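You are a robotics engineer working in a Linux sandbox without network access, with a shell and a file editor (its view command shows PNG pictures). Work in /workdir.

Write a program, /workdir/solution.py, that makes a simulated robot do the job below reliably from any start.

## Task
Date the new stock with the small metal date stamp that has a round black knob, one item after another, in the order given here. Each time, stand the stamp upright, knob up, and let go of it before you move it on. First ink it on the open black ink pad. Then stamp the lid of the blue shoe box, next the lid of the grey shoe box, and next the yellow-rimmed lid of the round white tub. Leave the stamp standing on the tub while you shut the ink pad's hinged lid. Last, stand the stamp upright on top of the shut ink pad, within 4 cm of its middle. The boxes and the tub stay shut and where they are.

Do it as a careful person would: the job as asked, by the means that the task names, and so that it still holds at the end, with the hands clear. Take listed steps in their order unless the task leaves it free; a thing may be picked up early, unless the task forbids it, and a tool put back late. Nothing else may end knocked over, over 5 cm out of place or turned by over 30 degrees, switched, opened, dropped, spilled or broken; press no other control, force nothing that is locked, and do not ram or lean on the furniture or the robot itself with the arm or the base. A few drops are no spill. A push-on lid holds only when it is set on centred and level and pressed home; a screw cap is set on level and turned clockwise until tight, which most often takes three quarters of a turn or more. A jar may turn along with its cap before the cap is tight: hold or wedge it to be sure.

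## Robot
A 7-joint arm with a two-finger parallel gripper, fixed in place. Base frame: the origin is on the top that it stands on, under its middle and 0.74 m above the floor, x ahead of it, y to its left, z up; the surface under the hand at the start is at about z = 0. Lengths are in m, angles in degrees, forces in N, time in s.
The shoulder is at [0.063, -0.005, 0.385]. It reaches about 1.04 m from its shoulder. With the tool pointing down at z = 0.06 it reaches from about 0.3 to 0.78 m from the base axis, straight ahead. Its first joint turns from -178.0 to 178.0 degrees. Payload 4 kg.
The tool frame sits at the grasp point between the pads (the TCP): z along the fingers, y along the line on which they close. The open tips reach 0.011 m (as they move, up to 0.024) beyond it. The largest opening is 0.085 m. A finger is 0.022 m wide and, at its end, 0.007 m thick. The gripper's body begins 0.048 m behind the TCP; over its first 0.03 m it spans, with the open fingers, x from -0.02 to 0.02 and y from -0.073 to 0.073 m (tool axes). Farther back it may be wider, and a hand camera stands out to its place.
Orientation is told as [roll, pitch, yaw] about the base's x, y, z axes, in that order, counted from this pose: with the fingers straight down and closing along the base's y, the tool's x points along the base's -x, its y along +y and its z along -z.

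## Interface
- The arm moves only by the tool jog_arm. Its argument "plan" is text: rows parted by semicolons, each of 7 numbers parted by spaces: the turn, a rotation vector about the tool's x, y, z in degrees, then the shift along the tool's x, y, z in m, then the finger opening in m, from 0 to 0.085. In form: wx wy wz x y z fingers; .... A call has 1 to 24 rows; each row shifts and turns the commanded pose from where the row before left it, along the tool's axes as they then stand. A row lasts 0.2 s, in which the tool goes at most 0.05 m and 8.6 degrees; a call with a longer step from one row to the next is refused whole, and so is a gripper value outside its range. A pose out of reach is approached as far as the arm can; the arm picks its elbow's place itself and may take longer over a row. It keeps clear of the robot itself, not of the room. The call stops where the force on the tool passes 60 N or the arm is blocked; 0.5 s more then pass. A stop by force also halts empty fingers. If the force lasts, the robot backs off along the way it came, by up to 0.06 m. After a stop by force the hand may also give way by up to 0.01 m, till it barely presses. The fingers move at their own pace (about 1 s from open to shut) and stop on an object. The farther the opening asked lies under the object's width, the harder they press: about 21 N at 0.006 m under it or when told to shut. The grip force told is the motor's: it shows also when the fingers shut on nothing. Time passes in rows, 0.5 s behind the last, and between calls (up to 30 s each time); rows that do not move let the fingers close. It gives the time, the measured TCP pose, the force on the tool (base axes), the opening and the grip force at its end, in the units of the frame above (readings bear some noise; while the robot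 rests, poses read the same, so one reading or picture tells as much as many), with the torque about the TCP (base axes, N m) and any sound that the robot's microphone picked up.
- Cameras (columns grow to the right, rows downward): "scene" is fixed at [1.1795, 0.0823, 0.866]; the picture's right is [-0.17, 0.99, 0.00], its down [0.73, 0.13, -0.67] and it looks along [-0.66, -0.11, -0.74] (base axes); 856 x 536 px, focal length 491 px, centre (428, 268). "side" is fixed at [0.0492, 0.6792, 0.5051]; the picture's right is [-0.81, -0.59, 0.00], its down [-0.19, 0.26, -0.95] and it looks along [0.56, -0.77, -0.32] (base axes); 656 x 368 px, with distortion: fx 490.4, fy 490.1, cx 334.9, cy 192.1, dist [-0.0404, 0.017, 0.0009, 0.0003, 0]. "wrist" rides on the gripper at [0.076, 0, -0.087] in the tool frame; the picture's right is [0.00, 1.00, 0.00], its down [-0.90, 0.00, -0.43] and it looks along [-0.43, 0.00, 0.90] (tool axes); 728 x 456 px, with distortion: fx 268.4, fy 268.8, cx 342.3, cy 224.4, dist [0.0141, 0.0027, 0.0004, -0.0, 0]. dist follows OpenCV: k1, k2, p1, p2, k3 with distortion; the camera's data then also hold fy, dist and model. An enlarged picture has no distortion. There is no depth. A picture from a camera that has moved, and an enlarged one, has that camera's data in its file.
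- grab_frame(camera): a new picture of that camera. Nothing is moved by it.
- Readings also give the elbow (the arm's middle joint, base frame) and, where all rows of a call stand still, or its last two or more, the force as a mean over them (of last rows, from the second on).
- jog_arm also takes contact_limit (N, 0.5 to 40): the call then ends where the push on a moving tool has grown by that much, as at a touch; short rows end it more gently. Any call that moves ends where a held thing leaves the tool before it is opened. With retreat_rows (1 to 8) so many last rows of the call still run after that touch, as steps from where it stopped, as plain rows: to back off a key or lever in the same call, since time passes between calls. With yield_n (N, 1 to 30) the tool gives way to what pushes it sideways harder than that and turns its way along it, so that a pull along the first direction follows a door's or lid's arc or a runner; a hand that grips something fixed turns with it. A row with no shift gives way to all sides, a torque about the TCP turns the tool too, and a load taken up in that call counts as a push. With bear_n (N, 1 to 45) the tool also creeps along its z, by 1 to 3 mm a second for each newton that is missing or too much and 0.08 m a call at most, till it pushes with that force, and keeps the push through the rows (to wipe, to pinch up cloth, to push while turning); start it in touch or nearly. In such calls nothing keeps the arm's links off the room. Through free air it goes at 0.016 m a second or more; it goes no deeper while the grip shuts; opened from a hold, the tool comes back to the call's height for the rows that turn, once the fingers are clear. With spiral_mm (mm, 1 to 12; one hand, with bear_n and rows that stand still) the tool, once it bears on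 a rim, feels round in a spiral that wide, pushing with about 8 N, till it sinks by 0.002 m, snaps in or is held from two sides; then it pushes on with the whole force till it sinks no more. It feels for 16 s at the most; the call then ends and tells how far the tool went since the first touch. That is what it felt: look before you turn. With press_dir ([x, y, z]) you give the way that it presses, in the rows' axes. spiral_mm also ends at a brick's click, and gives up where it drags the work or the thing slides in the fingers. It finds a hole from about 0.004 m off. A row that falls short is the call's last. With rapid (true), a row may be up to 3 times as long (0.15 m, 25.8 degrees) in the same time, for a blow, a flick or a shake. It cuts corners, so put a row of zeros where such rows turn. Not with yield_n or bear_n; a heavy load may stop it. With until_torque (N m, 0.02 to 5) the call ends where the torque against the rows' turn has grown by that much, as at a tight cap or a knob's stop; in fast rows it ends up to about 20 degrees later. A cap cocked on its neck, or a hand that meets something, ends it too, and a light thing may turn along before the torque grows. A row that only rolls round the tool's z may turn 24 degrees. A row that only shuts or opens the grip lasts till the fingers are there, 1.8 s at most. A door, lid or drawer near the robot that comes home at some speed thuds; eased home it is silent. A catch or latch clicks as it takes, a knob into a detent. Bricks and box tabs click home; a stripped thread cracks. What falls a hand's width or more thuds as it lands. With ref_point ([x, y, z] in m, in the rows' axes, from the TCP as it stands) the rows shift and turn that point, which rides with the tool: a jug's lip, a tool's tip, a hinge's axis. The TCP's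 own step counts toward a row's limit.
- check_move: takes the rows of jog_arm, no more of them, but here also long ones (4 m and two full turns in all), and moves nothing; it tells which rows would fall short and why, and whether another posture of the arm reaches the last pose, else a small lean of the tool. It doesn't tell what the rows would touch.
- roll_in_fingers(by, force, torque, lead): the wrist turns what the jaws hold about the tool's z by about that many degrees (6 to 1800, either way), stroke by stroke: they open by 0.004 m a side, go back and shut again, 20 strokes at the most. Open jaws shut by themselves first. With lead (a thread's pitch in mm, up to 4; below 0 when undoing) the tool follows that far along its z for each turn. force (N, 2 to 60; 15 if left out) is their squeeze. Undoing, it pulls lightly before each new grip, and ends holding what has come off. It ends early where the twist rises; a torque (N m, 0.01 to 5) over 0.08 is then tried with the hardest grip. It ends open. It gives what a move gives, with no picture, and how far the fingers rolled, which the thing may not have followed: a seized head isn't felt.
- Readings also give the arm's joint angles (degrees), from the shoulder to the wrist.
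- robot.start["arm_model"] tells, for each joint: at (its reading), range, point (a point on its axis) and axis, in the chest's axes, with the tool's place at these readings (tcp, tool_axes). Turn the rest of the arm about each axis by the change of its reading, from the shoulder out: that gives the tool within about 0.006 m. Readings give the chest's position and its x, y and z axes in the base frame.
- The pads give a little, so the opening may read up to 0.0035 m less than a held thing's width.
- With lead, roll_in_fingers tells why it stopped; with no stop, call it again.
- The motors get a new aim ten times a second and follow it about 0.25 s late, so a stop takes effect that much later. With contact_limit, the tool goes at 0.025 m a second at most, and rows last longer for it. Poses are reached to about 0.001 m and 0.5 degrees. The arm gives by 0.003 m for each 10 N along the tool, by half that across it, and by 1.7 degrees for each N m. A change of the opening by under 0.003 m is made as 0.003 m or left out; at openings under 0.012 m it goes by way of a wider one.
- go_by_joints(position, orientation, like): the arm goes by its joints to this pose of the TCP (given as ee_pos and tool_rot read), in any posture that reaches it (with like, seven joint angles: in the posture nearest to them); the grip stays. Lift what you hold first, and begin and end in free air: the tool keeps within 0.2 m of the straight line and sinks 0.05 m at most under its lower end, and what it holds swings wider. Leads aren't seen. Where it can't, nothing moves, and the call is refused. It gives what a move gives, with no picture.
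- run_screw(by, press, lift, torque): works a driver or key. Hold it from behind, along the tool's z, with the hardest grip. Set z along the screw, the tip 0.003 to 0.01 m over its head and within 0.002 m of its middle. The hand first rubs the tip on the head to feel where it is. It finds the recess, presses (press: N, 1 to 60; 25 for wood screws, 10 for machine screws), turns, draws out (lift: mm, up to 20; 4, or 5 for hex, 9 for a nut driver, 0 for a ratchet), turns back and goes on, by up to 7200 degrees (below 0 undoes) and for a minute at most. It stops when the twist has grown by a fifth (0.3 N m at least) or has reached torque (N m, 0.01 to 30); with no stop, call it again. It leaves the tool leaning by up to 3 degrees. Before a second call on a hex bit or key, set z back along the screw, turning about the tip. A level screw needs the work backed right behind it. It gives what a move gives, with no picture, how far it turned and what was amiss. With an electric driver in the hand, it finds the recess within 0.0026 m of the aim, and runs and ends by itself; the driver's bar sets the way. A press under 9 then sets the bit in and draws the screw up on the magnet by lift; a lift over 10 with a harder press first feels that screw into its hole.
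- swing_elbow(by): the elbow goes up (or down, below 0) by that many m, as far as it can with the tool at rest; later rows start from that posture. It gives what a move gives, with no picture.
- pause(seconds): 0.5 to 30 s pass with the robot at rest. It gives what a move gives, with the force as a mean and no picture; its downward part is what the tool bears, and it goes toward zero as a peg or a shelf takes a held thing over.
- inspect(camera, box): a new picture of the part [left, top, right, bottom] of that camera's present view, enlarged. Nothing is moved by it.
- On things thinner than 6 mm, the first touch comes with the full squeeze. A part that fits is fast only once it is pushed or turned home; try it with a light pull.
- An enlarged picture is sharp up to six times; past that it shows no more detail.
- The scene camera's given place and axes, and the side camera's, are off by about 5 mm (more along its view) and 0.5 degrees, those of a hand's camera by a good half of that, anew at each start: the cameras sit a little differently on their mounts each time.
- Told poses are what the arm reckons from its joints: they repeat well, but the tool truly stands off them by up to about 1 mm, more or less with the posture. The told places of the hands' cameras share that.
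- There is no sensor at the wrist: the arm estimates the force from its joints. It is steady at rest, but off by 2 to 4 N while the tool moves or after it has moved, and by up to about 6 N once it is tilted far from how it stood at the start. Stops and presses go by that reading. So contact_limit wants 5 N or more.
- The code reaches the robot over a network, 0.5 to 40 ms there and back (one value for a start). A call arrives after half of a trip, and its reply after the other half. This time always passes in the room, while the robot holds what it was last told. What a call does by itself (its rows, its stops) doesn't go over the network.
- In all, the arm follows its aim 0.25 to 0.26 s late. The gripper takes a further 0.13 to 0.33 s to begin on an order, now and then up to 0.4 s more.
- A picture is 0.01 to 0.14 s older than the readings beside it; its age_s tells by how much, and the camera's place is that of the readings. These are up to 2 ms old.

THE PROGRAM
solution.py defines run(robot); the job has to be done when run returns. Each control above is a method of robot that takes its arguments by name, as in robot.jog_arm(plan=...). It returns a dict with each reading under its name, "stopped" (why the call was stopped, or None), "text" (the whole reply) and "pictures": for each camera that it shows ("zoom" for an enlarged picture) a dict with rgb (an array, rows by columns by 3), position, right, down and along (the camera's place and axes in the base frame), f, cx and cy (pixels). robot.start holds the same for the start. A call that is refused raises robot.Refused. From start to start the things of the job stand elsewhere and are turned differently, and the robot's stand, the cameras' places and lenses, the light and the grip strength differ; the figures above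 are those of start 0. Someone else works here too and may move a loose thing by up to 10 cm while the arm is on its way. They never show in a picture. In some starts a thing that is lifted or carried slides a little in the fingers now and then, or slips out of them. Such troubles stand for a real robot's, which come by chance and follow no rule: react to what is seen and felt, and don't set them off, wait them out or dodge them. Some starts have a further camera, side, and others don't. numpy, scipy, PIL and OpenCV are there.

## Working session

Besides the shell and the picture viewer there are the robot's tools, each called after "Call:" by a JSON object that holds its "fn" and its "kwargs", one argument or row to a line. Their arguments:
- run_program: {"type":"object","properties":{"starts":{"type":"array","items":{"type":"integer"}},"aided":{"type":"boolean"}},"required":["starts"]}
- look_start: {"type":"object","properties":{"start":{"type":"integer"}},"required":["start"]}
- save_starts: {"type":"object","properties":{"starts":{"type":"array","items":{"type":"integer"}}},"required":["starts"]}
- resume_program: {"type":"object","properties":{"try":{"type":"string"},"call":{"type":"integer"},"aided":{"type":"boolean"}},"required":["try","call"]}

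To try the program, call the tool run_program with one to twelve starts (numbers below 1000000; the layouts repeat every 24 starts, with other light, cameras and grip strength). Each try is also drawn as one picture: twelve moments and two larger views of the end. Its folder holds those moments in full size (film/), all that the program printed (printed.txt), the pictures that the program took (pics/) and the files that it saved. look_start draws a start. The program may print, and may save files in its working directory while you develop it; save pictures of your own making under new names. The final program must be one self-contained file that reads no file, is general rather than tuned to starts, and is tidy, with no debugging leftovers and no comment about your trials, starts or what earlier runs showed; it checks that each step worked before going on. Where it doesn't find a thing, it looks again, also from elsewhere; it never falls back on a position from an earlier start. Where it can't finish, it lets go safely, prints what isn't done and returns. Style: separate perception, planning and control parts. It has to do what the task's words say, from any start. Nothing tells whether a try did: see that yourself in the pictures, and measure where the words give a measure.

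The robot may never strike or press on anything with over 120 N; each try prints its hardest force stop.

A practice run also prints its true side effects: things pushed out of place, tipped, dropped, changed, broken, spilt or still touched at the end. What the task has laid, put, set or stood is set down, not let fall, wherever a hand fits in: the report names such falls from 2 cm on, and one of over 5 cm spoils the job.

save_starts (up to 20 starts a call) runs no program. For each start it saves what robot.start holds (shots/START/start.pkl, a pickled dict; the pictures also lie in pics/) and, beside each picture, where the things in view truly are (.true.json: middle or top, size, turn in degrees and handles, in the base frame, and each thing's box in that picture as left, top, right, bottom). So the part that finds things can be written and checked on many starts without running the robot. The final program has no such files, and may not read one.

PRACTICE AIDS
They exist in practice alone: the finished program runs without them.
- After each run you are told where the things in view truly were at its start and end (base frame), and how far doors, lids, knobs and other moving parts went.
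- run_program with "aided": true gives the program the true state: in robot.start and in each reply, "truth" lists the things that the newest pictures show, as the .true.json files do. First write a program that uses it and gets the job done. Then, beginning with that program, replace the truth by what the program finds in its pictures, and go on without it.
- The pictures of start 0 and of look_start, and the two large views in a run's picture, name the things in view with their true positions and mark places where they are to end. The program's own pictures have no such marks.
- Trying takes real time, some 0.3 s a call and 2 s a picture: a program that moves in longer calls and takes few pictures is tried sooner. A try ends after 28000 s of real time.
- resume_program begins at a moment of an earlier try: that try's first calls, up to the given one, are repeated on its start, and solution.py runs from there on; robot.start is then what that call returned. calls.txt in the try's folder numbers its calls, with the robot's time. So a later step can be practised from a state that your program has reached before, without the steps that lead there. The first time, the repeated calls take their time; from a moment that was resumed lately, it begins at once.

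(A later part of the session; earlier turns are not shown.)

```bash
cd /workdir; cat src/3_planning.py
```

```text
# ======================================================================================
# Planning
# ======================================================================================

WIDE_OPEN = 0.085
READY_OPENING = 0.052
KNOB_OPENING = 2 * KNOB_RADIUS
LOOK_DISTANCE = 0.10
HOVER_HEIGHT = 0.02
CARRY_GAP = 0.025
LID_PUSH_RADIUS = 0.055
FOLDED_ELBOW = 126.0
HEADINGS = np.arange(-150.0, 151.0, 10.0)
LEANS = np.arange(-60.0, 81.0, 5.0)


def sampled(waypoints, stride, swing=7.0):
    """Poses along the straight legs between the waypoints, without the first waypoint."""
    poses = []
    for start, end in zip(waypoints, waypoints[1:]):
        change = end - start
        count = max(np.linalg.norm(change[:3]) / stride, np.linalg.norm(change[3:]) / swing)
        poses.extend(np.linspace(start, end, int(np.ceil(count - 0.01)) + 1)[1:])
    return np.array(poses or waypoints[-1:])


def clearance(poses, points, solids):
    """For each pose, how far points that ride on the tool stay from the table and solids."""
    axes = hand_axes(poses).transpose(0, 2, 1)
    placed = poses[:, None, :3] + points @ axes
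    spine = poses[:, None, :3] + np.linspace(0.03, -0.3, 6)[:, None] * axes[:, None, 2]
    gap = placed[..., 2].min(axis=1)
    for solid in solids:
        close = solid.distance(spine).min(axis=1) < 0.15
        gap[close] = np.minimum(gap[close], solid.distance(placed[close]).min(axis=1))
    return gap


def crowding(gap, least, ample):
    """The cost of a clearance: none when it is ample, endless under the least allowed."""
    return np.where(gap < least, np.inf, 4.0 * np.maximum(1.0 - gap / ample, 0.0) ** 2)


def cheapest(costs, poses, count=8):
    """The indices of the cheapest poses, leaving out those much like a cheaper one."""
    scaled, chosen = poses * [200.0, 200.0, 200.0, 1.0, 1.0], []
    for index in np.argsort(costs):
        if len(chosen) == count or not np.isfinite(costs[index]):
            break
        if all(np.abs(scaled[index] - scaled[other]).max() > 14.0 for other in chosen):
            chosen.append(index)
    return chosen


def best_poses(costs, poses, count=8):
    poses = poses.reshape(-1, 5)
    return poses[cheapest(costs.ravel(), poses, count)]


class Kinematics:
    """The arm with its elbow up, in the upright plane through shoulder and wrist."""

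    def __init__(self, start):
        model = start["arm_model"]
        joints = np.array(model["point"])
        self.shoulder = start["chest position"] + np.array([*joints[0, :2], joints[1, 2]])
        self.upper_arm = np.linalg.norm(joints[3] - joints[1])
        self.forearm = np.linalg.norm(joints[5] - joints[3])
        self.hand = np.linalg.norm(model["tcp"] - joints[5])
        self.low, self.high = np.array(model["range"]).T

    def bearing(self, points):
        return direction_of(points[..., :3] - self.shoulder)

    def swing(self, poses):
        """How far each pose's heading is turned from straight out."""
        return poses[..., 3] - self.bearing(poses)

    def wrist(self, poses):
        return backed_off(poses, self.hand)[..., :3]

    def joints(self, poses):
        """The joint angles for each pose, and how far each angle is from its range's end."""
        reach = self.wrist(poses) - self.shoulder
        upper, fore = self.upper_arm, self.forearm
        cos_elbow = ((reach ** 2).sum(axis=-1) - upper ** 2 - fore ** 2) / (2 * upper * fore)
        elbow = np.arccos(np.clip(cos_elbow, -1.0, 1.0))
        pitch = (np.arctan2(np.linalg.norm(reach[:, :2], axis=-1), reach[:, 2])
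                 - np.arctan2(fore * np.sin(elbow), upper + fore * np.cos(elbow)))
        swing, pitch, elbow = direction_of(reach), np.degrees(pitch), np.degrees(elbow)
        forearm = turned("z", swing) @ turned("y", pitch + elbow)
        rest = forearm.transpose(0, 2, 1) @ hand_axes(poses) @ turned("z", 180.0)
        twist = -direction_of(rest[:, :, 2])
        bend = np.degrees(np.arccos(np.clip(rest[:, 2, 2], -1.0, 1.0)))
        roll = -np.degrees(np.arctan2(rest[:, 2, 1], -rest[:, 2, 0]))
        flipped = np.abs(twist) + np.abs(roll) > 200.0
        twist, roll = wrapped(twist + 180.0 * flipped), wrapped(roll + 180.0 * flipped)
        angles = np.stack([swing, pitch, 0 * swing, elbow, twist,
                           np.where(flipped, -bend, bend), roll], axis=-1)
        return angles, np.minimum(angles - self.low, self.high - angles)

    def strain(self, poses):
        """The cost of each pose: it grows near the joints' ends and is endless past them."""
        angles, room = self.joints(poses)
        least = np.array([5.0, 5.0, 0.0, 2.0, 10.0, 4.0, 10.0])
        ample = np.array([20.0, 20.0, 1.0, 10.0, 80.0, 20.0, 80.0])
        cost = 2.0 * (np.maximum(1.0 - room / ample, 0.0) ** 2).sum(axis=-1)
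        cost += 4.0 * np.maximum(1.0 - angles[:, 3] / 45.0, 0.0) ** 2
        cost += 3.0 * np.maximum((angles[:, 3] - FOLDED_ELBOW) / 8.0 + 0.5, 0.0) ** 2
        return np.where((room < least).any(axis=-1) | (angles[:, 3] < 12.0), np.inf, cost)


@dataclass(frozen=True)
class Grip:
    """How the hand holds the stamp: the stamp in the tool frame, and the hand's lean and its
    height over the stamp's lowest point as it took it."""
    stamp: Stamp
    lean: float
    height: float

    @staticmethod
    def at(pose, stamp):
        return Grip(stamp.relative_to(frame_of(pose)), pose[4],
                    pose[2] - stamp.point(STAMP_SKIN)[:, 2].min())

    @property
    def standing_lean(self):
        """The lean at which the stamp is upright; None if there is no such lean."""
        x, y, z = self.stamp.axes[:, 2]
        lean = np.degrees(np.arctan2(x, -z))
        return lean if abs(y) < 0.12 and LEANS[0] - 1 < lean < LEANS[-1] + 1 else None


@dataclass(frozen=True)
class Move:
    """A pose at which the hand acts. A pick may be a drag that ends at another pose; a
    placing is on the target or only a step on the way."""
    pose: np.ndarray
    drag_to: np.ndarray = None
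    on_target: bool = False


class Planner:
    """Chooses hand poses and ways between them among the things, as last seen."""

    def __init__(self, kinematics, things, room):
        self.kinematics, self.things, self.room = kinematics, things, room
        self.table_points = []
        self.skins = {}
        for opening in (0.0, KNOB_OPENING, READY_OPENING, WIDE_OPEN):
            parts = hand_parts(opening)
            self.skins[opening] = skin_of(parts[:2], 0.02), skin_of(parts[2:], 0.03)

    def note_table(self):
        """Where the things stand, there is table; stopovers are kept to that area."""
        self.table_points += [thing.point(corner) for thing in self.things.values()
                              for corner in corners(thing.solids()[0].low, thing.solids()[0].high)]

    def besides(self, kind):
        return [thing for other, thing in self.things.items() if other is not kind]

    def solids(self, left_out=None):
        return [Solid(np.zeros(3), np.eye(3), *ROBOT_STAND), *solids_of(self.besides(left_out))]

    # ---- what a pose costs

    def arm_cost(self, poses):
        """Strain on the joints and nearness of the arm to tall things."""
        shoulder, wrist = self.kinematics.shoulder, self.kinematics.wrist(poses)
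        upper_arm = shoulder + 0.22 * unit((wrist - shoulder) * [1.0, 1.0, 0.0])
        camera = poses[:, :3] + hand_axes(poses) @ (HAND_CAMERA * [0.7, 0.0, 1.0])
        points = np.vstack([np.linspace(upper_arm, wrist, 4), np.linspace(wrist, poses[:, :3], 4),
                            camera[None]])
        room = self.room.distance(points).min(axis=0)
        return self.kinematics.strain(poses) + 3.0 * crowding(room, 0.04, 0.13)

    def cost(self, poses, opening, solids, least=0.005):
        cost = self.arm_cost(poses)
        fingers, rest = self.skins[opening]
        for points, limits in ((fingers, (least - 0.003, 0.012)), (rest, (least, 0.035))):
            usable = np.isfinite(cost)
            cost[usable] += crowding(clearance(poses[usable], points, solids), *limits)
        return cost

    def station_cost(self, poses, opening=READY_OPENING):
        """The cost of taking or leaving the stamp at each pose, with the ways in and out."""
        flat, solids = poses.reshape(-1, 5), self.solids(Stamp)
        cost = self.cost(flat, opening, solids) + (flat[:, 4] / 60.0) ** 2
        for others in (backed_off(flat, 0.04), backed_off(flat, LOOK_DISTANCE),
                       shifted(flat, 0.04 * UP)):
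            usable = np.isfinite(cost)
            cost[usable] += 0.2 * self.cost(others[usable], opening, solids)
        return cost.reshape(poses.shape[:-1])

    def sees(self, poses, thing):
        """Whether nothing stands between the hand's camera and a thing."""
        eyes = poses[..., :3] + hand_axes(poses) @ HAND_CAMERA
        line = np.linspace(middle_of(thing), eyes, 30)[2:]
        return gaps(line, self.solids(type(thing))).min(axis=0) > 0.006

    def around(self, point, leans, headings=None):
        """Hand poses at a point, for every lean (rows) and heading (columns)."""
        bearing = self.kinematics.bearing(point)
        swings = HEADINGS if headings is None else wrapped(headings - bearing)
        lean, heading = np.meshgrid(leans, bearing + swings, indexing="ij")
        return np.dstack([np.broadcast_to(point, (*lean.shape, 3)), heading, lean])

    # ---- where to look from

    def home(self, bearing):
        """A pose high over the table from which the hand's camera sees much of it."""
        place = self.kinematics.shoulder + turned("z", bearing) @ [0.42, 0.0, 0.0]
        return np.r_[place[:2], 0.38, bearing, 20.0]

    def viewpoints(self, thing, distance, count):
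        """Poses from which the hand's camera sees a thing from about a distance."""
        poses = np.tile(self.around(middle_of(thing), np.arange(-20.0, 61.0, 10.0)), (3, 1, 1, 1))
        extra = np.array([0.0, 0.06, 0.12])[:, None, None]
        axes = hand_axes(poses)
        sight = axes @ turned("y", -15.0) @ UP
        poses[..., :3] -= (distance + extra)[..., None] * sight + axes @ HAND_CAMERA
        cost = self.cost(poses.reshape(-1, 5), WIDE_OPEN, self.solids(), 0.035)
        cost = (cost.reshape(poses.shape[:-1]) + 12.0 * extra + 6.0 * (1.0 + sight[..., 2])
                + np.abs(HEADINGS) / 100.0 + 10.0 * ~self.sees(poses, thing))
        poses = poses.reshape(-1, 5)
        return poses[cheapest(cost.ravel(), poses * [0.0, 0.0, 0.0, 0.25, 0.5], count)]

    def lookouts(self, place, grip):
        """Poses short of a placing from which the target shows past the fingers and the stamp."""
        lean, slope = np.radians(place[4]), np.tan(np.radians(21.0))
        lifts = np.arange(0.04, 0.17, 0.02)
        drops = lifts + grip.height
        backs = ((HAND_CAMERA[0] + slope * HAND_CAMERA[2]
                  + drops * (np.sin(lean) - slope * np.cos(lean)))
                 / (np.cos(lean) + slope * np.sin(lean))).clip(0.0)
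        ahead = turned("z", place[3])[:, 0]
        poses = shifted(np.tile(place, (len(lifts), 1)),
                        lifts[:, None] * UP - backs[:, None] * ahead)
        cost = self.cost(poses, KNOB_OPENING, self.solids(), CARRY_GAP) + 30.0 * lifts
        cost[clearance(poses, grip.stamp.point(STAMP_SKIN), self.solids()) < CARRY_GAP] = np.inf
        return [*best_poses(cost, poses, 2), shifted(place, HOVER_HEIGHT * UP)]

    # ---- where to put the stamp

    def spots_on(self, target):
        """(cost, point) pairs on a target: its middle, and a little nearer and farther."""
        middle = target.origin + target.top * UP
        outward = unit((middle - self.kinematics.shoulder) * [1.0, 1.0, 0.0])
        shares = (0.0, -0.5, -1.0, 0.5, 1.0) if isinstance(target, Box) else (0.0, -1.0)
        return [(2.0 * abs(share), middle + share * target.leeway * outward) for share in shares]

    def free_spots(self, point):
        """(cost, point) pairs on open table, the nearer to a point the better."""
        spots = grid_points(*(np.arange(*span, 0.02) for span in WORKSPACE), 0.0).reshape(-1, 3)
        spots = spots[depth_within(self.table_points, spots) > 0.03]
        gap = np.min([solid.distance(spots) for solid in self.solids(Stamp)], axis=0)
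        cost = (3.0 * crowding(gap, 0.05, 0.16) + 4.0 * level_distance(spots, point)
                + 10.0 * np.abs(level_distance(spots, self.kinematics.shoulder) - 0.55))
        return [(cost[index], spots[index])
                for index in cheapest(cost, np.pad(spots, ((0, 0), (0, 2))), 5)]

    def standings(self, grip, spots):
        """The poses in which a grip stands the stamp on the spots, and their costs."""
        if grip.standing_lean is None or not spots:
            return np.array([np.inf]), np.zeros((1, 5))
        poses = np.vstack([self.around(point, [grip.standing_lean]) for _, point in spots])
        poses[..., :3] -= hand_axes(poses) @ grip.stamp.origin
        cost = self.station_cost(poses) + np.array([[extra] for extra, _ in spots])
        return cost.ravel(), poses.reshape(-1, 5)

    def righting_cost(self, knobs, directions):
        """What it would cost to take lying stamps by the knob so that they can be stood up."""
        bearing = self.kinematics.bearing(knobs)
        return np.min([self.station_cost(np.column_stack(
            [knobs + 0.013 * UP, bearing + wrapped(directions + flip - bearing),
             np.full(len(knobs), lean)])) for flip, lean in ((180.0, 45.0), (0.0, -35.0))], axis=0)

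    def layings(self, grip, point):
        """The poses in which a grip lays the stamp down again, better to take, and their costs."""
        spots = self.free_spots(point) + [
            spot for box in self.things.values()
            if isinstance(box, Box) and level_under(point, [box]) for spot in self.spots_on(box)]
        if not spots:
            return np.array([np.inf]), np.zeros((1, 5))
        poses = np.vstack([self.around(spot + grip.height * UP, [grip.lean])[0]
                           for _, spot in spots])
        axes = hand_axes(poses)
        cost = (self.station_cost(poses) + np.repeat([extra for extra, _ in spots], len(HEADINGS))
                + self.righting_cost(poses[:, :3] + axes @ grip.stamp.knob,
                                     direction_of(axes @ grip.stamp.axes[:, 2])))
        cost[clearance(shifted(poses, 0.008 * UP), grip.stamp.point(STAMP_SKIN),
                       self.solids(Stamp)) < 0.005] = np.inf
        return cost, poses

    def placings(self, grip, kind, hand):
        """Where to put the held stamp: on the target, else stood or laid at a stopover."""
        def in_order(cost, poses, on_target=False):
            turn = np.abs(self.kinematics.swing(poses) - self.kinematics.swing(hand)) / 300.0
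            return [Move(pose, on_target=on_target) for pose in best_poses(cost + turn, poses, 5)]

        if kind is not None:
            yield from in_order(*self.standings(grip, self.spots_on(self.things[kind])), True)
        yield from in_order(*self.standings(grip, self.free_spots(hand[:3])))
        yield from in_order(*self.layings(grip, hand[:3]))

    # ---- how to take the stamp

    def knob_poses(self, leans, headings, hand):
        """Poses that take the knob, by lean (rows) and heading (columns), and their costs."""
        stamp = self.things[Stamp]
        poses = self.around(stamp.knob, leans, headings)
        rise = 0.013 * np.sin(np.radians(min(stamp.tilt, 90.0)))
        poses[..., :3] += rise * unit(UP - hand_axes(poses)[..., 2])
        cost = (self.station_cost(poses) + np.abs(poses[..., 3:] - hand[3:]).sum(axis=-1) / 300.0
                + 3.0 * ~self.sees(backed_off(poses, LOOK_DISTANCE), stamp))
        body = stamp.solids()[0]
        shut = clearance(poses.reshape(-1, 5), np.vstack(self.skins[KNOB_OPENING]),
                         [*self.solids(Stamp), body])
        return np.where(shut.reshape(cost.shape) < 0.002, np.inf, cost), poses

    def picks_to_stand(self, spots, hand):
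        """Picks after which the stamp can be stood on one of the spots."""
        stamp = self.things[Stamp]
        if stamp.upright:
            cost, poses = self.knob_poses(LEANS, None, hand)
            across = np.sin(np.radians(poses[..., 3] - direction_of(stamp.axes[:, 0])))
            cost += across ** 2
        else:
            headings = direction_of(stamp.axes[:, 2]) + np.array([0.0, 180.0])
            cost, poses = self.knob_poses(LEANS, headings, hand)
            cost, poses = cost.reshape(-1, 1), poses.reshape(-1, 1, 5)
        swing = self.kinematics.swing
        for row in np.flatnonzero(np.isfinite(cost).any(axis=1)):
            place_cost, places = self.standings(Grip.at(poses[row, 0], stamp), spots)
            turn = np.abs(swing(poses[row])[:, None] - swing(places)) / 300.0
            cost[row] += (place_cost + turn).min(axis=1)
        return [Move(pose) for pose in best_poses(cost, poses)]

    def picks_to_lay(self, hand):
        """Picks, also askew, after which a lying stamp can be laid down better."""
        stamp = self.things[Stamp]
        skews = np.tile(np.arange(-45.0, 46.0, 15.0), 2)
        headings = direction_of(stamp.axes[:, 2]) + skews + np.repeat([0.0, 180.0], len(skews) // 2)
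        cost, poses = self.knob_poses(LEANS[::2], headings, hand)
        cost, poses = (cost + (skews / 20.0) ** 2).ravel(), poses.reshape(-1, 5)
        chosen = cheapest(cost, poses, 6)
        totals = [cost[index] + self.layings(Grip.at(poses[index], stamp), stamp.knob)[0].min()
                  for index in chosen]
        return [Move(pose) for pose in best_poses(np.array(totals), poses[chosen])]

    def drags(self):
        """Ways to press the shut fingertips on the lying stamp's body and slide it into the open."""
        stamp = self.things[Stamp]
        offsets = np.array(list(itertools.product([0.0, -0.012, 0.012], [0.0], [0.0, -0.008, 0.008])))
        presses = stamp.point(offsets + np.mean(STAMP_BODY, axis=0))
        presses[:, 2] = stamp.point(corners(*STAMP_BODY))[:, 2].max()
        poses = np.array([self.around(press, np.arange(0.0, 46.0, 15.0)) for press in presses])
        tips = np.sign(poses[..., 4:]) * [-0.011, 0.0, 0.0] + finger_reach(0.0) * UP
        poses[..., :3] -= (hand_axes(poses) @ tips[..., None])[..., 0]
        cost = self.station_cost(poses, 0.0) + 80.0 * np.linalg.norm(offsets, axis=1)[:, None, None]

        lengths = np.arange(0.02, 0.25, 0.02)
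        turns = turned("z", np.arange(0, 360, 15)) @ self.things[GreyBox].axes[:, 0]
        shifts = lengths[:, None, None] * turns
        worth = self.worth_of_shifts(shifts) - 8.0 * lengths[:, None]
        moves = []
        for pose in best_poses(cost, poses):
            ends = shifted(np.tile(pose, (*shifts.shape[:2], 1)), shifts)
            end_cost = self.cost(ends.reshape(-1, 5), 0.0, self.solids(Stamp)).reshape(worth.shape)
            gain = worth - 0.3 * np.maximum.accumulate(end_cost)
            best = np.unravel_index(gain.argmax(), gain.shape)
            if np.isfinite(gain[best]) and lengths[best[0]] > 0.03:
                moves.append((gain[best], Move(pose, drag_to=ends[best])))
        return [move for _, move in ranked(moves)]

    def worth_of_shifts(self, shifts):
        """How good it would be to have slid the stamp by each shift, given by length (rows) and
        direction (columns); minus infinity where something is in the way or support ends."""
        stamp, others = self.things[Stamp], self.besides(Stamp)
        skin = stamp.point(STAMP_SKIN)
        body = stamp.point(np.mean(STAMP_BODY, axis=0))
        level = level_under(body, others)
        walls = solids_of([thing for thing in others if not level_under(body, [thing])])
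        gap, gap_now = (np.min([wall.distance(points).min(axis=-1) for wall in walls], axis=0)
                        for points in (skin + shifts[..., None, :], skin))
        supported = (np.all([level_under(body + shifts + step, others) == level
                             for step in level_shifts(0.02, 0.02)], axis=0) if level
                     else depth_within(self.table_points, body + shifts)
                     > min(depth_within(self.table_points, body) - 0.005, 0.03))
        possible = np.minimum.accumulate(supported & (gap > min(gap_now, 0.005) - 0.003))
        knobs = (stamp.knob + shifts).reshape(-1, 3)
        righting = self.righting_cost(knobs, direction_of(stamp.axes[:, 2])).reshape(gap.shape)
        radius = level_distance(body + shifts, self.kinematics.shoulder)
        worth = (150.0 * gap.clip(max=0.08) - 0.3 * righting.clip(max=20.0)
                 - 40.0 * (np.abs(radius - 0.52) - 0.16).clip(0.0))
        return np.where(possible, worth, -np.inf)

    def picks(self, kind, hand):
        """Ways to go about the stamp, the most direct first."""
        stamp = self.things[Stamp]
        yield from self.picks_to_stand(self.spots_on(self.things[kind]), hand)
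        yield from self.picks_to_stand(self.free_spots(stamp.knob), hand)
        if not stamp.upright:
            yield from self.picks_to_lay(hand)
            yield from self.drags()

    # ---- the lid, and ways between poses

    def lid_sweeps(self, hand):
        """Paths on which the shut fingertips push the pad's lid down, the best first."""
        pad = self.things[Pad]
        angles = np.linspace(pad.lid_angle + 22.0, 7.0, int(pad.lid_angle / 7.0) + 3)
        lids = [replace(pad, lid_angle=angle).lid() for angle in angles]
        touches = np.array([lid.point([0.0, -LID_PUSH_RADIUS, LID_THICKNESS]) for lid in lids])
        normals = np.array([lid.axes[:, 2] for lid in lids])
        stances = self.around(pad.origin, np.arange(-10.0, 61.0, 10.0)).reshape(-1, 5)
        axes = hand_axes(stances)
        tips = corners((-0.010, -0.007, 0.020), (0.010, 0.007, finger_reach(0.0))) @ axes.transpose(0, 2, 1)
        middle = tips.mean(axis=1, keepdims=True)
        depth = ((middle - tips) @ normals.T).max(axis=1)
        paths = np.repeat(stances[:, None], len(angles), axis=1)
        paths[..., :3] = touches + depth[..., None] * normals - middle
        above = shifted(paths[:, 0], 0.07 * UP)

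        skin = np.vstack(self.skins[0.0])
        costs = [self.cost(above, READY_OPENING, self.solids(), 0.012)]
        for poses, angle in zip(paths.transpose(1, 0, 2)[::3], angles[::3]):
            moving = replace(pad, lid_angle=min(angle, pad.lid_angle))
            gap = clearance(poses, skin[skin[:, 2] < -0.012], moving.solids())
            costs.append(self.cost(poses, 0.0, self.solids(Pad), 0.008) + crowding(gap, 0.004, 0.015))
        across = np.sin(np.radians(stances[:, 3] - direction_of(pad.axes[:, 0])))
        hooked = (axes[..., 2] @ pad.axes[:, 1]).clip(0.0)
        cost = (np.max(costs, axis=0) + np.abs(stances[:, 4]) / 30.0 + 0.3 * across ** 2
                + 2.0 * hooked + np.abs(stances[:, 3:] - hand[3:]).sum(axis=1) / 300.0)
        return [np.vstack([above[index], paths[index]]) for index in cheapest(cost, stances)]

    def routes(self, start, goal, opening, grip):
        """Clear ways from one pose to another, the low and easy ones first."""
        solids = self.solids()
        points = np.vstack([*self.skins[KNOB_OPENING], grip.stamp.point(STAMP_SKIN)] if grip
                           else self.skins[opening])
        at_ends = clearance(np.array([start, goal]), points, solids).min()
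        least = min(at_ends - 0.002, CARRY_GAP)
        ways = [(0.0, [start, goal])] if at_ends > 0.01 else []
        for lift in np.arange(0.0, 0.25, 0.015):
            up, over = (np.r_[pose[:2], max(start[2], goal[2]) + lift, pose[3:]]
                        for pose in (start, goal))
            for extra, middle in ((0.1, up), (0.3, self.arc_between(up, over)),
                                  (0.5, np.r_[up[:3], over[3:]]), (0.5, np.r_[over[:3], up[3:]])):
                ways.append((extra + 25.0 * lift, [start, up, middle, over, goal]))
        found = []
        for extra, way in ways:
            poses = sampled(way, 0.015)
            strain = self.arm_cost(poses)[min(3, len(poses) - 1):]
            aloft = sampled(way[1:-1], 0.015) if len(way) > 2 else poses[:0]
            if (np.isfinite(strain).all() and clearance(poses, points, solids).min() >= least
                    and (clearance(aloft, points, solids) >= CARRY_GAP).all()):
                found.append((-extra - 0.5 * strain.max(), way[1:]))
            if len(found) == 8:
                break
        return [way for _, way in ranked(found)]

    def arc_between(self, first, second):
        """The pose halfway between two, on an arc about the robot's base."""
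        shoulder, middle = self.kinematics.shoulder[:2], (first + second) / 2
        radius = (level_distance(first, shoulder) + level_distance(second, shoulder)) / 2
        middle[:2] = shoulder + radius * unit(middle[:2] - shoulder)
        return middle
```

```bash
cd /workdir; cat src/4_control.py src/5_job.py
```

```text
# ======================================================================================
# Control
# ======================================================================================

MAX_ROWS = 24
TOUCH_FORCE = 7.0
BUMP_FORCE = 13.0
DRAG_FORCE = 10.0


class Arm:
    """Moves the hand through poses. A move that fails, or loses the stamp, raises Setback."""

    def __init__(self, robot, kinematics):
        self.robot = robot
        self.kinematics = kinematics
        self.reading = robot.start
        self.opening = WIDE_OPEN
        self.grip = None

    @property
    def frame(self):
        return tool_frame(self.reading)

    @property
    def pose(self):
        frame = self.frame
        bearing = self.kinematics.bearing(frame.origin)
        heading = bearing + wrapped(direction_of(frame.axes[:, 1]) + 90.0 - bearing)
        return np.r_[frame.origin, heading,
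                     np.degrees(np.arctan2(frame.axes[2, 0], -frame.axes[2, 2]))]

    @property
    def holds_knob(self):
        return self.opening == 0.0 and abs(self.reading["opening"] - KNOB_OPENING) < 0.006

    def note(self, reading):
        self.reading = reading
        if self.grip and not self.holds_knob:
            raise Setback("the stamp has left the fingers")

    def is_at(self, pose):
        frame = self.frame
        turn = Rotation.from_matrix(frame.axes.T @ hand_axes(pose)).magnitude()
        return (not self.reading["stopped"] and turn < 0.05
                and np.linalg.norm(frame.origin - pose[:3]) < 0.008)

    def plan_text(self, poses):
        rows, frame = [], self.frame
        for pose in poses:
            turn = Rotation.from_matrix(frame.axes.T @ hand_axes(pose)).as_rotvec(degrees=True)
            rows.append([*turn, *frame.local(pose[:3]), self.opening])
            frame = frame_of(pose)
        return "; ".join(" ".join(f"{value:.5f}" for value in row) for row in rows)

    def reaches(self, way):
        """Whether the arm, from its present posture, can follow the waypoints."""
        for stride in (0.1, 0.2, 0.4, 1.0):
            poses = sampled([self.pose, *way], stride, 150.0 * stride)
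            if len(poses) <= MAX_ROWS:
                break
        try:
            return "fall short" not in self.robot.check_move(plan=self.plan_text(poses))["text"]
        except self.robot.Refused:
            return False

    def follow(self, way, stride=0.03, **options):
        """Go through the waypoints; False where the hand was stopped or fell short."""
        poses = sampled([self.pose, *way], stride)
        folded = self.kinematics.joints(poses)[0][:, 3].max() > FOLDED_ELBOW and not options
        rows = 6 if folded else MAX_ROWS - 4
        for chunk in np.array_split(poses, -(-len(poses) // rows)):
            self.note(self.robot.jog_arm(plan=self.plan_text([*chunk, chunk[-1]]), **options))
            if not self.is_at(chunk[-1]):
                return False
            if not options:
                self.keep_elbow_up()
        return True

    def move(self, way, stride=0.03, **options):
        if not self.follow(way, stride, **options):
            raise Setback("the hand was stopped on its way")

    def keep_elbow_up(self):
        """The elbow drifts sideways as the arm moves, and plans count on it being on top."""
        shoulder = self.kinematics.shoulder
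        sideways = unit(np.cross(UP, self.kinematics.wrist(self.pose) - shoulder))
        if abs((self.reading["elbow"] - shoulder) @ sideways) > 0.07:
            self.note(self.robot.swing_elbow(by=0.25))

    def touch_down(self, depth, stride=0.004):
        """Creep down by up to a depth; True where the hand met something."""
        return not self.follow([shifted(self.pose, -depth * UP)], stride, contact_limit=TOUCH_FORCE)

    def drag(self, shift):
        """Slide what lies under the fingertips along, pressing on it all the way."""
        options = {"bear_n": DRAG_FORCE, "press_dir": self.frame.axes.T.dot(-UP).tolist()}
        self.note(self.robot.jog_arm(plan=self.plan_text([self.pose] * 5), **options))
        poses = sampled([self.pose, shifted(self.pose, shift)], 0.011)
        self.note(self.robot.jog_arm(plan=self.plan_text(poses), **options))

    def change_posture(self, pose):
        """Go to a pose in free air by the joints, to the posture with the elbow up."""
        turn = Rotation.from_matrix(hand_axes(pose) @ np.diag([-1.0, 1.0, -1.0]))
        try:
            self.note(self.robot.go_by_joints(
                position=pose[:3].tolist(), orientation=turn.as_euler("xyz", True).tolist(),
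                like=self.kinematics.joints(pose[None])[0][0].tolist()))
        except self.robot.Refused:
            return False
        return self.is_at(pose)

    def set_fingers(self, opening):
        """Open or shut the fingers, and so give up any grip."""
        self.grip = None
        if opening != self.opening:
            self.opening = opening
            self.note(self.robot.jog_arm(plan=f"0 0 0 0 0 0 {opening}"))

    def rest(self, seconds):
        self.note(self.robot.pause(seconds=seconds))


# ======================================================================================
# The job
# ======================================================================================

ROUNDS_PER_STEP = 30
KINDS = (BlueBox, GreyBox, Tub, Pad, Stamp)


def has_moved(before, after):
    marks = LOOKS[type(before)].marks
    if isinstance(before, Stamp):
        marks = np.outer([KNOB_HEIGHT, 0.03], UP)
    return np.linalg.norm(after.point(marks) - before.point(marks), axis=1).max() > 0.005


def stands_on(stamp, target):
    reach = 0.035 if isinstance(target, Pad) else 0.04 + target.leeway
    return (stamp.upright and abs(stamp.origin[2] - target.top) < 0.005
            and level_distance(stamp.origin, target.origin) < reach)


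class Job:
    def __init__(self, robot):
        self.kinematics = Kinematics(robot.start)
        self.arm = Arm(robot, self.kinematics)
        self.eyes = Eyes(robot, self.arm)
        self.things = self.eyes.things
        self.planner = Planner(self.kinematics, self.things, self.eyes.room)
        self.last_stamp = None

    def steps(self):
        """Each step's name, and one round of work on it that tells whether it is done."""
        return [("find the things", self.survey),
                ("ink the stamp", lambda: self.stand_stamp_on(Pad)),
                ("stamp the blue box", lambda: self.stand_stamp_on(BlueBox)),
                ("stamp the grey box", lambda: self.stand_stamp_on(GreyBox)),
                ("stamp the tub", lambda: self.stand_stamp_on(Tub)),
                ("shut the ink pad", self.shut_pad),
                ("stand the stamp on the shut pad", lambda: self.stand_stamp_on(Pad))]

    def persist(self, work):
        reason = "it did not work out"
        for _ in range(ROUNDS_PER_STEP):
            try:
                if work():
                    return
            except Setback as setback:
                reason = str(setback)
                self.recover()
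        raise Unfinished(reason)

    # ---- getting about

    def travel(self, goal, then=()):
        """Go to a pose by a clear way; False, without moving, if the arm has none."""
        arm = self.arm
        for way in self.planner.routes(arm.pose, goal, arm.opening, arm.grip)[:3]:
            if arm.reaches([*way, *then]):
                arm.move(way)
                return True
        return False

    def travel_for(self, options, way_of):
        """Go to the start of the first option whose way the arm can follow, and give it."""
        for option in options:
            goal, *then = way_of(option)
            if self.travel(goal, then):
                return option
        self.go_home()
        raise Setback("there is no way to reach it")

    def go_home(self, turn=0.0):
        """Go high over the middle of the things, into the posture that plans start from."""
        arm = self.arm
        places = [thing.origin for thing in self.things.values() if not isinstance(thing, Box)]
        home = self.planner.home(self.kinematics.bearing(np.mean(places or [arm.pose[:3]], axis=0))
                                 + turn)
        arm.follow([shifted(arm.pose, max(0.3 - arm.pose[2], 0.0) * UP)])
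        arm.follow([np.r_[home[:3], arm.pose[3:]]])
        if not arm.change_posture(home):
            arm.follow([home])

    def recover(self):
        """After a setback: note a lost stamp, and take the hand clear of what it is near."""
        arm = self.arm
        if arm.grip and arm.holds_knob:
            try:
                arm.follow([shifted(arm.pose, 0.04 * UP)], contact_limit=BUMP_FORCE)
                return
            except Setback:
                pass
        if arm.grip:
            self.last_stamp = arm.grip.stamp.placed_in(arm.frame)
            arm.set_fingers(READY_OPENING)
            arm.rest(1.5)
        if arm.pose[2] < 0.25:
            arm.follow([backed_off(arm.pose, 0.06)], 0.02)
        arm.set_fingers(READY_OPENING)

    # ---- looking

    def survey(self):
        """Find all five things, from more places if need be, and measure the ink pad."""
        for turn in (0.0, 25.0, -25.0):
            self.go_home(turn)
            self.eyes.discover(self.eyes.all_views())
            self.eyes.review("wrist")
            missing = [kind.label for kind in KINDS if kind not in self.things]
            if not missing:
                self.planner.note_table()
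                self.inspect_pad()
                if self.things[Pad].shut:
                    raise Setback("the ink pad is not open")
                return True
        raise Unfinished("not found: " + ", ".join(missing))

    def examine(self, candidate):
        """Measure a thing from close by, from several sides if need be: (confidence, thing)."""
        best = 0.0, candidate
        distance = 0.21 + (LOOKS[type(candidate)].extent - LOOKS[Stamp].extent)
        for pose in self.planner.viewpoints(candidate, distance, 3):
            if best[0] < SURE and self.travel(pose):
                best = ranked([best, self.eyes.measure(best[1] if best[0] > LIKELY else candidate)])[0]
        return best

    def find(self, last):
        """Look for a thing where it was last, then farther off, from one place after another."""
        kind = type(last)
        if not self.arm.grip:
            self.arm.set_fingers(WIDE_OPEN)
        below = replace(last, origin=last.origin * [1.0, 1.0, 0.0])
        rounds = [(pose, near(last, 0.3)) for pose in self.planner.viewpoints(below, 0.42, 3)]
        rounds += [(pose, self.eyes.within_reach) for thing in self.things.values()
                   for pose in self.planner.viewpoints(thing, 0.42, 1)]
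        examined = []
        for pose, allowed in rounds:
            self.travel(pose)
            views = [self.eyes.review("wrist"), *map(self.eyes.view, self.eyes.fixed_cameras)]
            for _, candidate in self.eyes.candidates(last, views, allowed, 6)[:4]:
                if all(level_distance(middle_of(candidate), middle_of(other)) > 0.04
                       for _, other in examined):
                    examined.append(self.examine(candidate))
                    if examined[-1][0] > SURE:
                        break
            if examined and ranked(examined)[0][0] > LIKELY:
                self.things[kind] = ranked(examined)[0][1]
                return
        raise Unfinished(f"the {kind.label} is nowhere to be seen")

    def still_there(self, kind):
        """Measure a thing anew, or search for it; True if the hand's plan for it still holds."""
        before, pose = self.things[kind], self.arm.pose
        if not self.planner.sees(pose, before):
            return True
        if self.eyes.sight(kind):
            return not has_moved(before, self.things[kind])
        if kind is Stamp:
            self.last_stamp = self.things.pop(Stamp)
        self.find(before)
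        return False

    def inspect_pad(self):
        self.travel_for(self.planner.viewpoints(self.things[Pad], 0.27, 4), lambda pose: [pose])
        if not self.eyes.sight(Pad):
            self.find(self.things[Pad])
        self.eyes.measure_lid()

    # ---- the stamp

    def stand_stamp_on(self, kind):
        if not self.arm.grip:
            self.take_stamp(kind)
        return bool(self.arm.grip) and self.put_stamp(kind)

    def take_stamp(self, kind):
        """Take the stamp by its knob, or slide it to where that can be done."""
        arm = self.arm
        if Stamp not in self.things:
            self.find(self.last_stamp)
        self.eyes.review("scene")
        arm.set_fingers(READY_OPENING)
        move = self.travel_for(self.planner.picks(kind, arm.pose),
                               lambda move: [backed_off(move.pose, LOOK_DISTANCE), move.pose])
        planned_for = self.things[Stamp]
        if not self.still_there(Stamp):
            return
        stamp = self.things[Stamp]
        pose = shifted(move.pose, stamp.knob - planned_for.knob)
        if move.drag_to is not None:
            self.drag_stamp(pose, move.drag_to[:3] - move.pose[:3])
            return
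        arm.move([backed_off(pose, 0.04)], 0.02)
        arm.move([pose], 0.005, contact_limit=BUMP_FORCE)
        arm.set_fingers(0.0)
        if not arm.holds_knob:
            arm.set_fingers(READY_OPENING)
            raise Setback("the fingers missed the stamp's knob")
        arm.grip = Grip.at(pose, self.things.pop(Stamp))

    def drag_stamp(self, pose, shift):
        arm, stamp = self.arm, self.things[Stamp]
        arm.set_fingers(0.0)
        arm.move([backed_off(pose, 0.04)], 0.02)
        arm.move([shifted(pose, 0.012 * UP)], 0.005, contact_limit=BUMP_FORCE)
        if not arm.touch_down(0.022):
            raise Setback("the fingertips missed the stamp")
        arm.drag(shift)
        self.last_stamp = replace(self.things.pop(Stamp), origin=stamp.origin + shift)
        arm.move([shifted(arm.pose, 0.015 * UP), backed_off(arm.pose, LOOK_DISTANCE)], 0.02)

    def put_stamp(self, kind):
        """Put the held stamp on the target, or at a stopover; True if it stands on the target."""
        arm = self.arm
        moves = self.planner.placings(arm.grip, kind, arm.pose)
        move, _ = self.travel_for(
            ((move, first) for move in moves for first in self.first_stops(move)),
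            lambda option: [option[1], shifted(option[0].pose, HOVER_HEIGHT * UP), option[0].pose])
        place = move.pose
        if move.on_target:
            planned_for = self.things[kind]
            if not self.eyes.sight(kind):
                self.find(planned_for)
                return False
            shift = self.things[kind].origin - planned_for.origin
            if np.linalg.norm(shift) > 0.02:
                return False
            place = shifted(place, shift)
            self.travel_for([shifted(place, HOVER_HEIGHT * UP)], lambda pose: [pose])
        self.set_down(place)
        self.still_there(Stamp)
        return move.on_target and stands_on(self.things[Stamp], self.things[kind])

    def first_stops(self, move):
        if move.on_target:
            return self.planner.lookouts(move.pose, self.arm.grip)
        return [shifted(move.pose, HOVER_HEIGHT * UP)]

    def set_down(self, place):
        """Lower the stamp until it bears on something at the right height, and let go."""
        arm = self.arm
        touched = arm.touch_down(arm.pose[2] - place[2] + 0.010)
        if not touched or arm.pose[2] - place[2] > 0.015:
            raise Setback("the stamp did not come to rest where it should")
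        self.things[Stamp] = arm.grip.stamp.placed_in(frame_of(place))
        arm.set_fingers(READY_OPENING)
        arm.move([backed_off(arm.pose, LOOK_DISTANCE)], 0.02)

    # ---- the lid

    def shut_pad(self):
        arm = self.arm
        self.eyes.review("scene")
        self.inspect_pad()
        if self.things[Pad].shut:
            return True
        arm.set_fingers(READY_OPENING)
        path = self.travel_for(self.planner.lid_sweeps(arm.pose), lambda path: path[::3])
        if self.still_there(Pad):
            arm.set_fingers(0.0)
            arm.move(path[1:], 0.005, contact_limit=BUMP_FORCE)
            arm.touch_down(0.014, 0.001)
            self.things[Pad] = replace(self.things[Pad], lid_angle=0.0)
            arm.move([shifted(arm.pose, 0.08 * UP)], 0.02)
            arm.set_fingers(READY_OPENING)
        return False

    # ---- the end

    def withdraw(self):
        """Put down what is still held, and take the hand clear."""
        for _ in range(3):
            try:
                if self.arm.grip:
                    self.put_stamp(None)
                self.arm.move([shifted(self.arm.pose, 0.08 * UP)])
                return
            except Setback:
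                self.recover()
            except Unfinished:
                return
        if self.arm.grip:
            self.arm.touch_down(self.arm.pose[2])
            self.arm.set_fingers(READY_OPENING)
            self.arm.follow([backed_off(self.arm.pose, LOOK_DISTANCE)], 0.02)


def run(robot):
    job = Job(robot)
    steps = job.steps()
    try:
        while steps:
            job.persist(steps[0][1])
            steps.pop(0)
    except (Unfinished, robot.Refused) as reason:
        print(f"Not done: {', '.join(name for name, _ in steps)} ({reason}).")
    job.withdraw()
```

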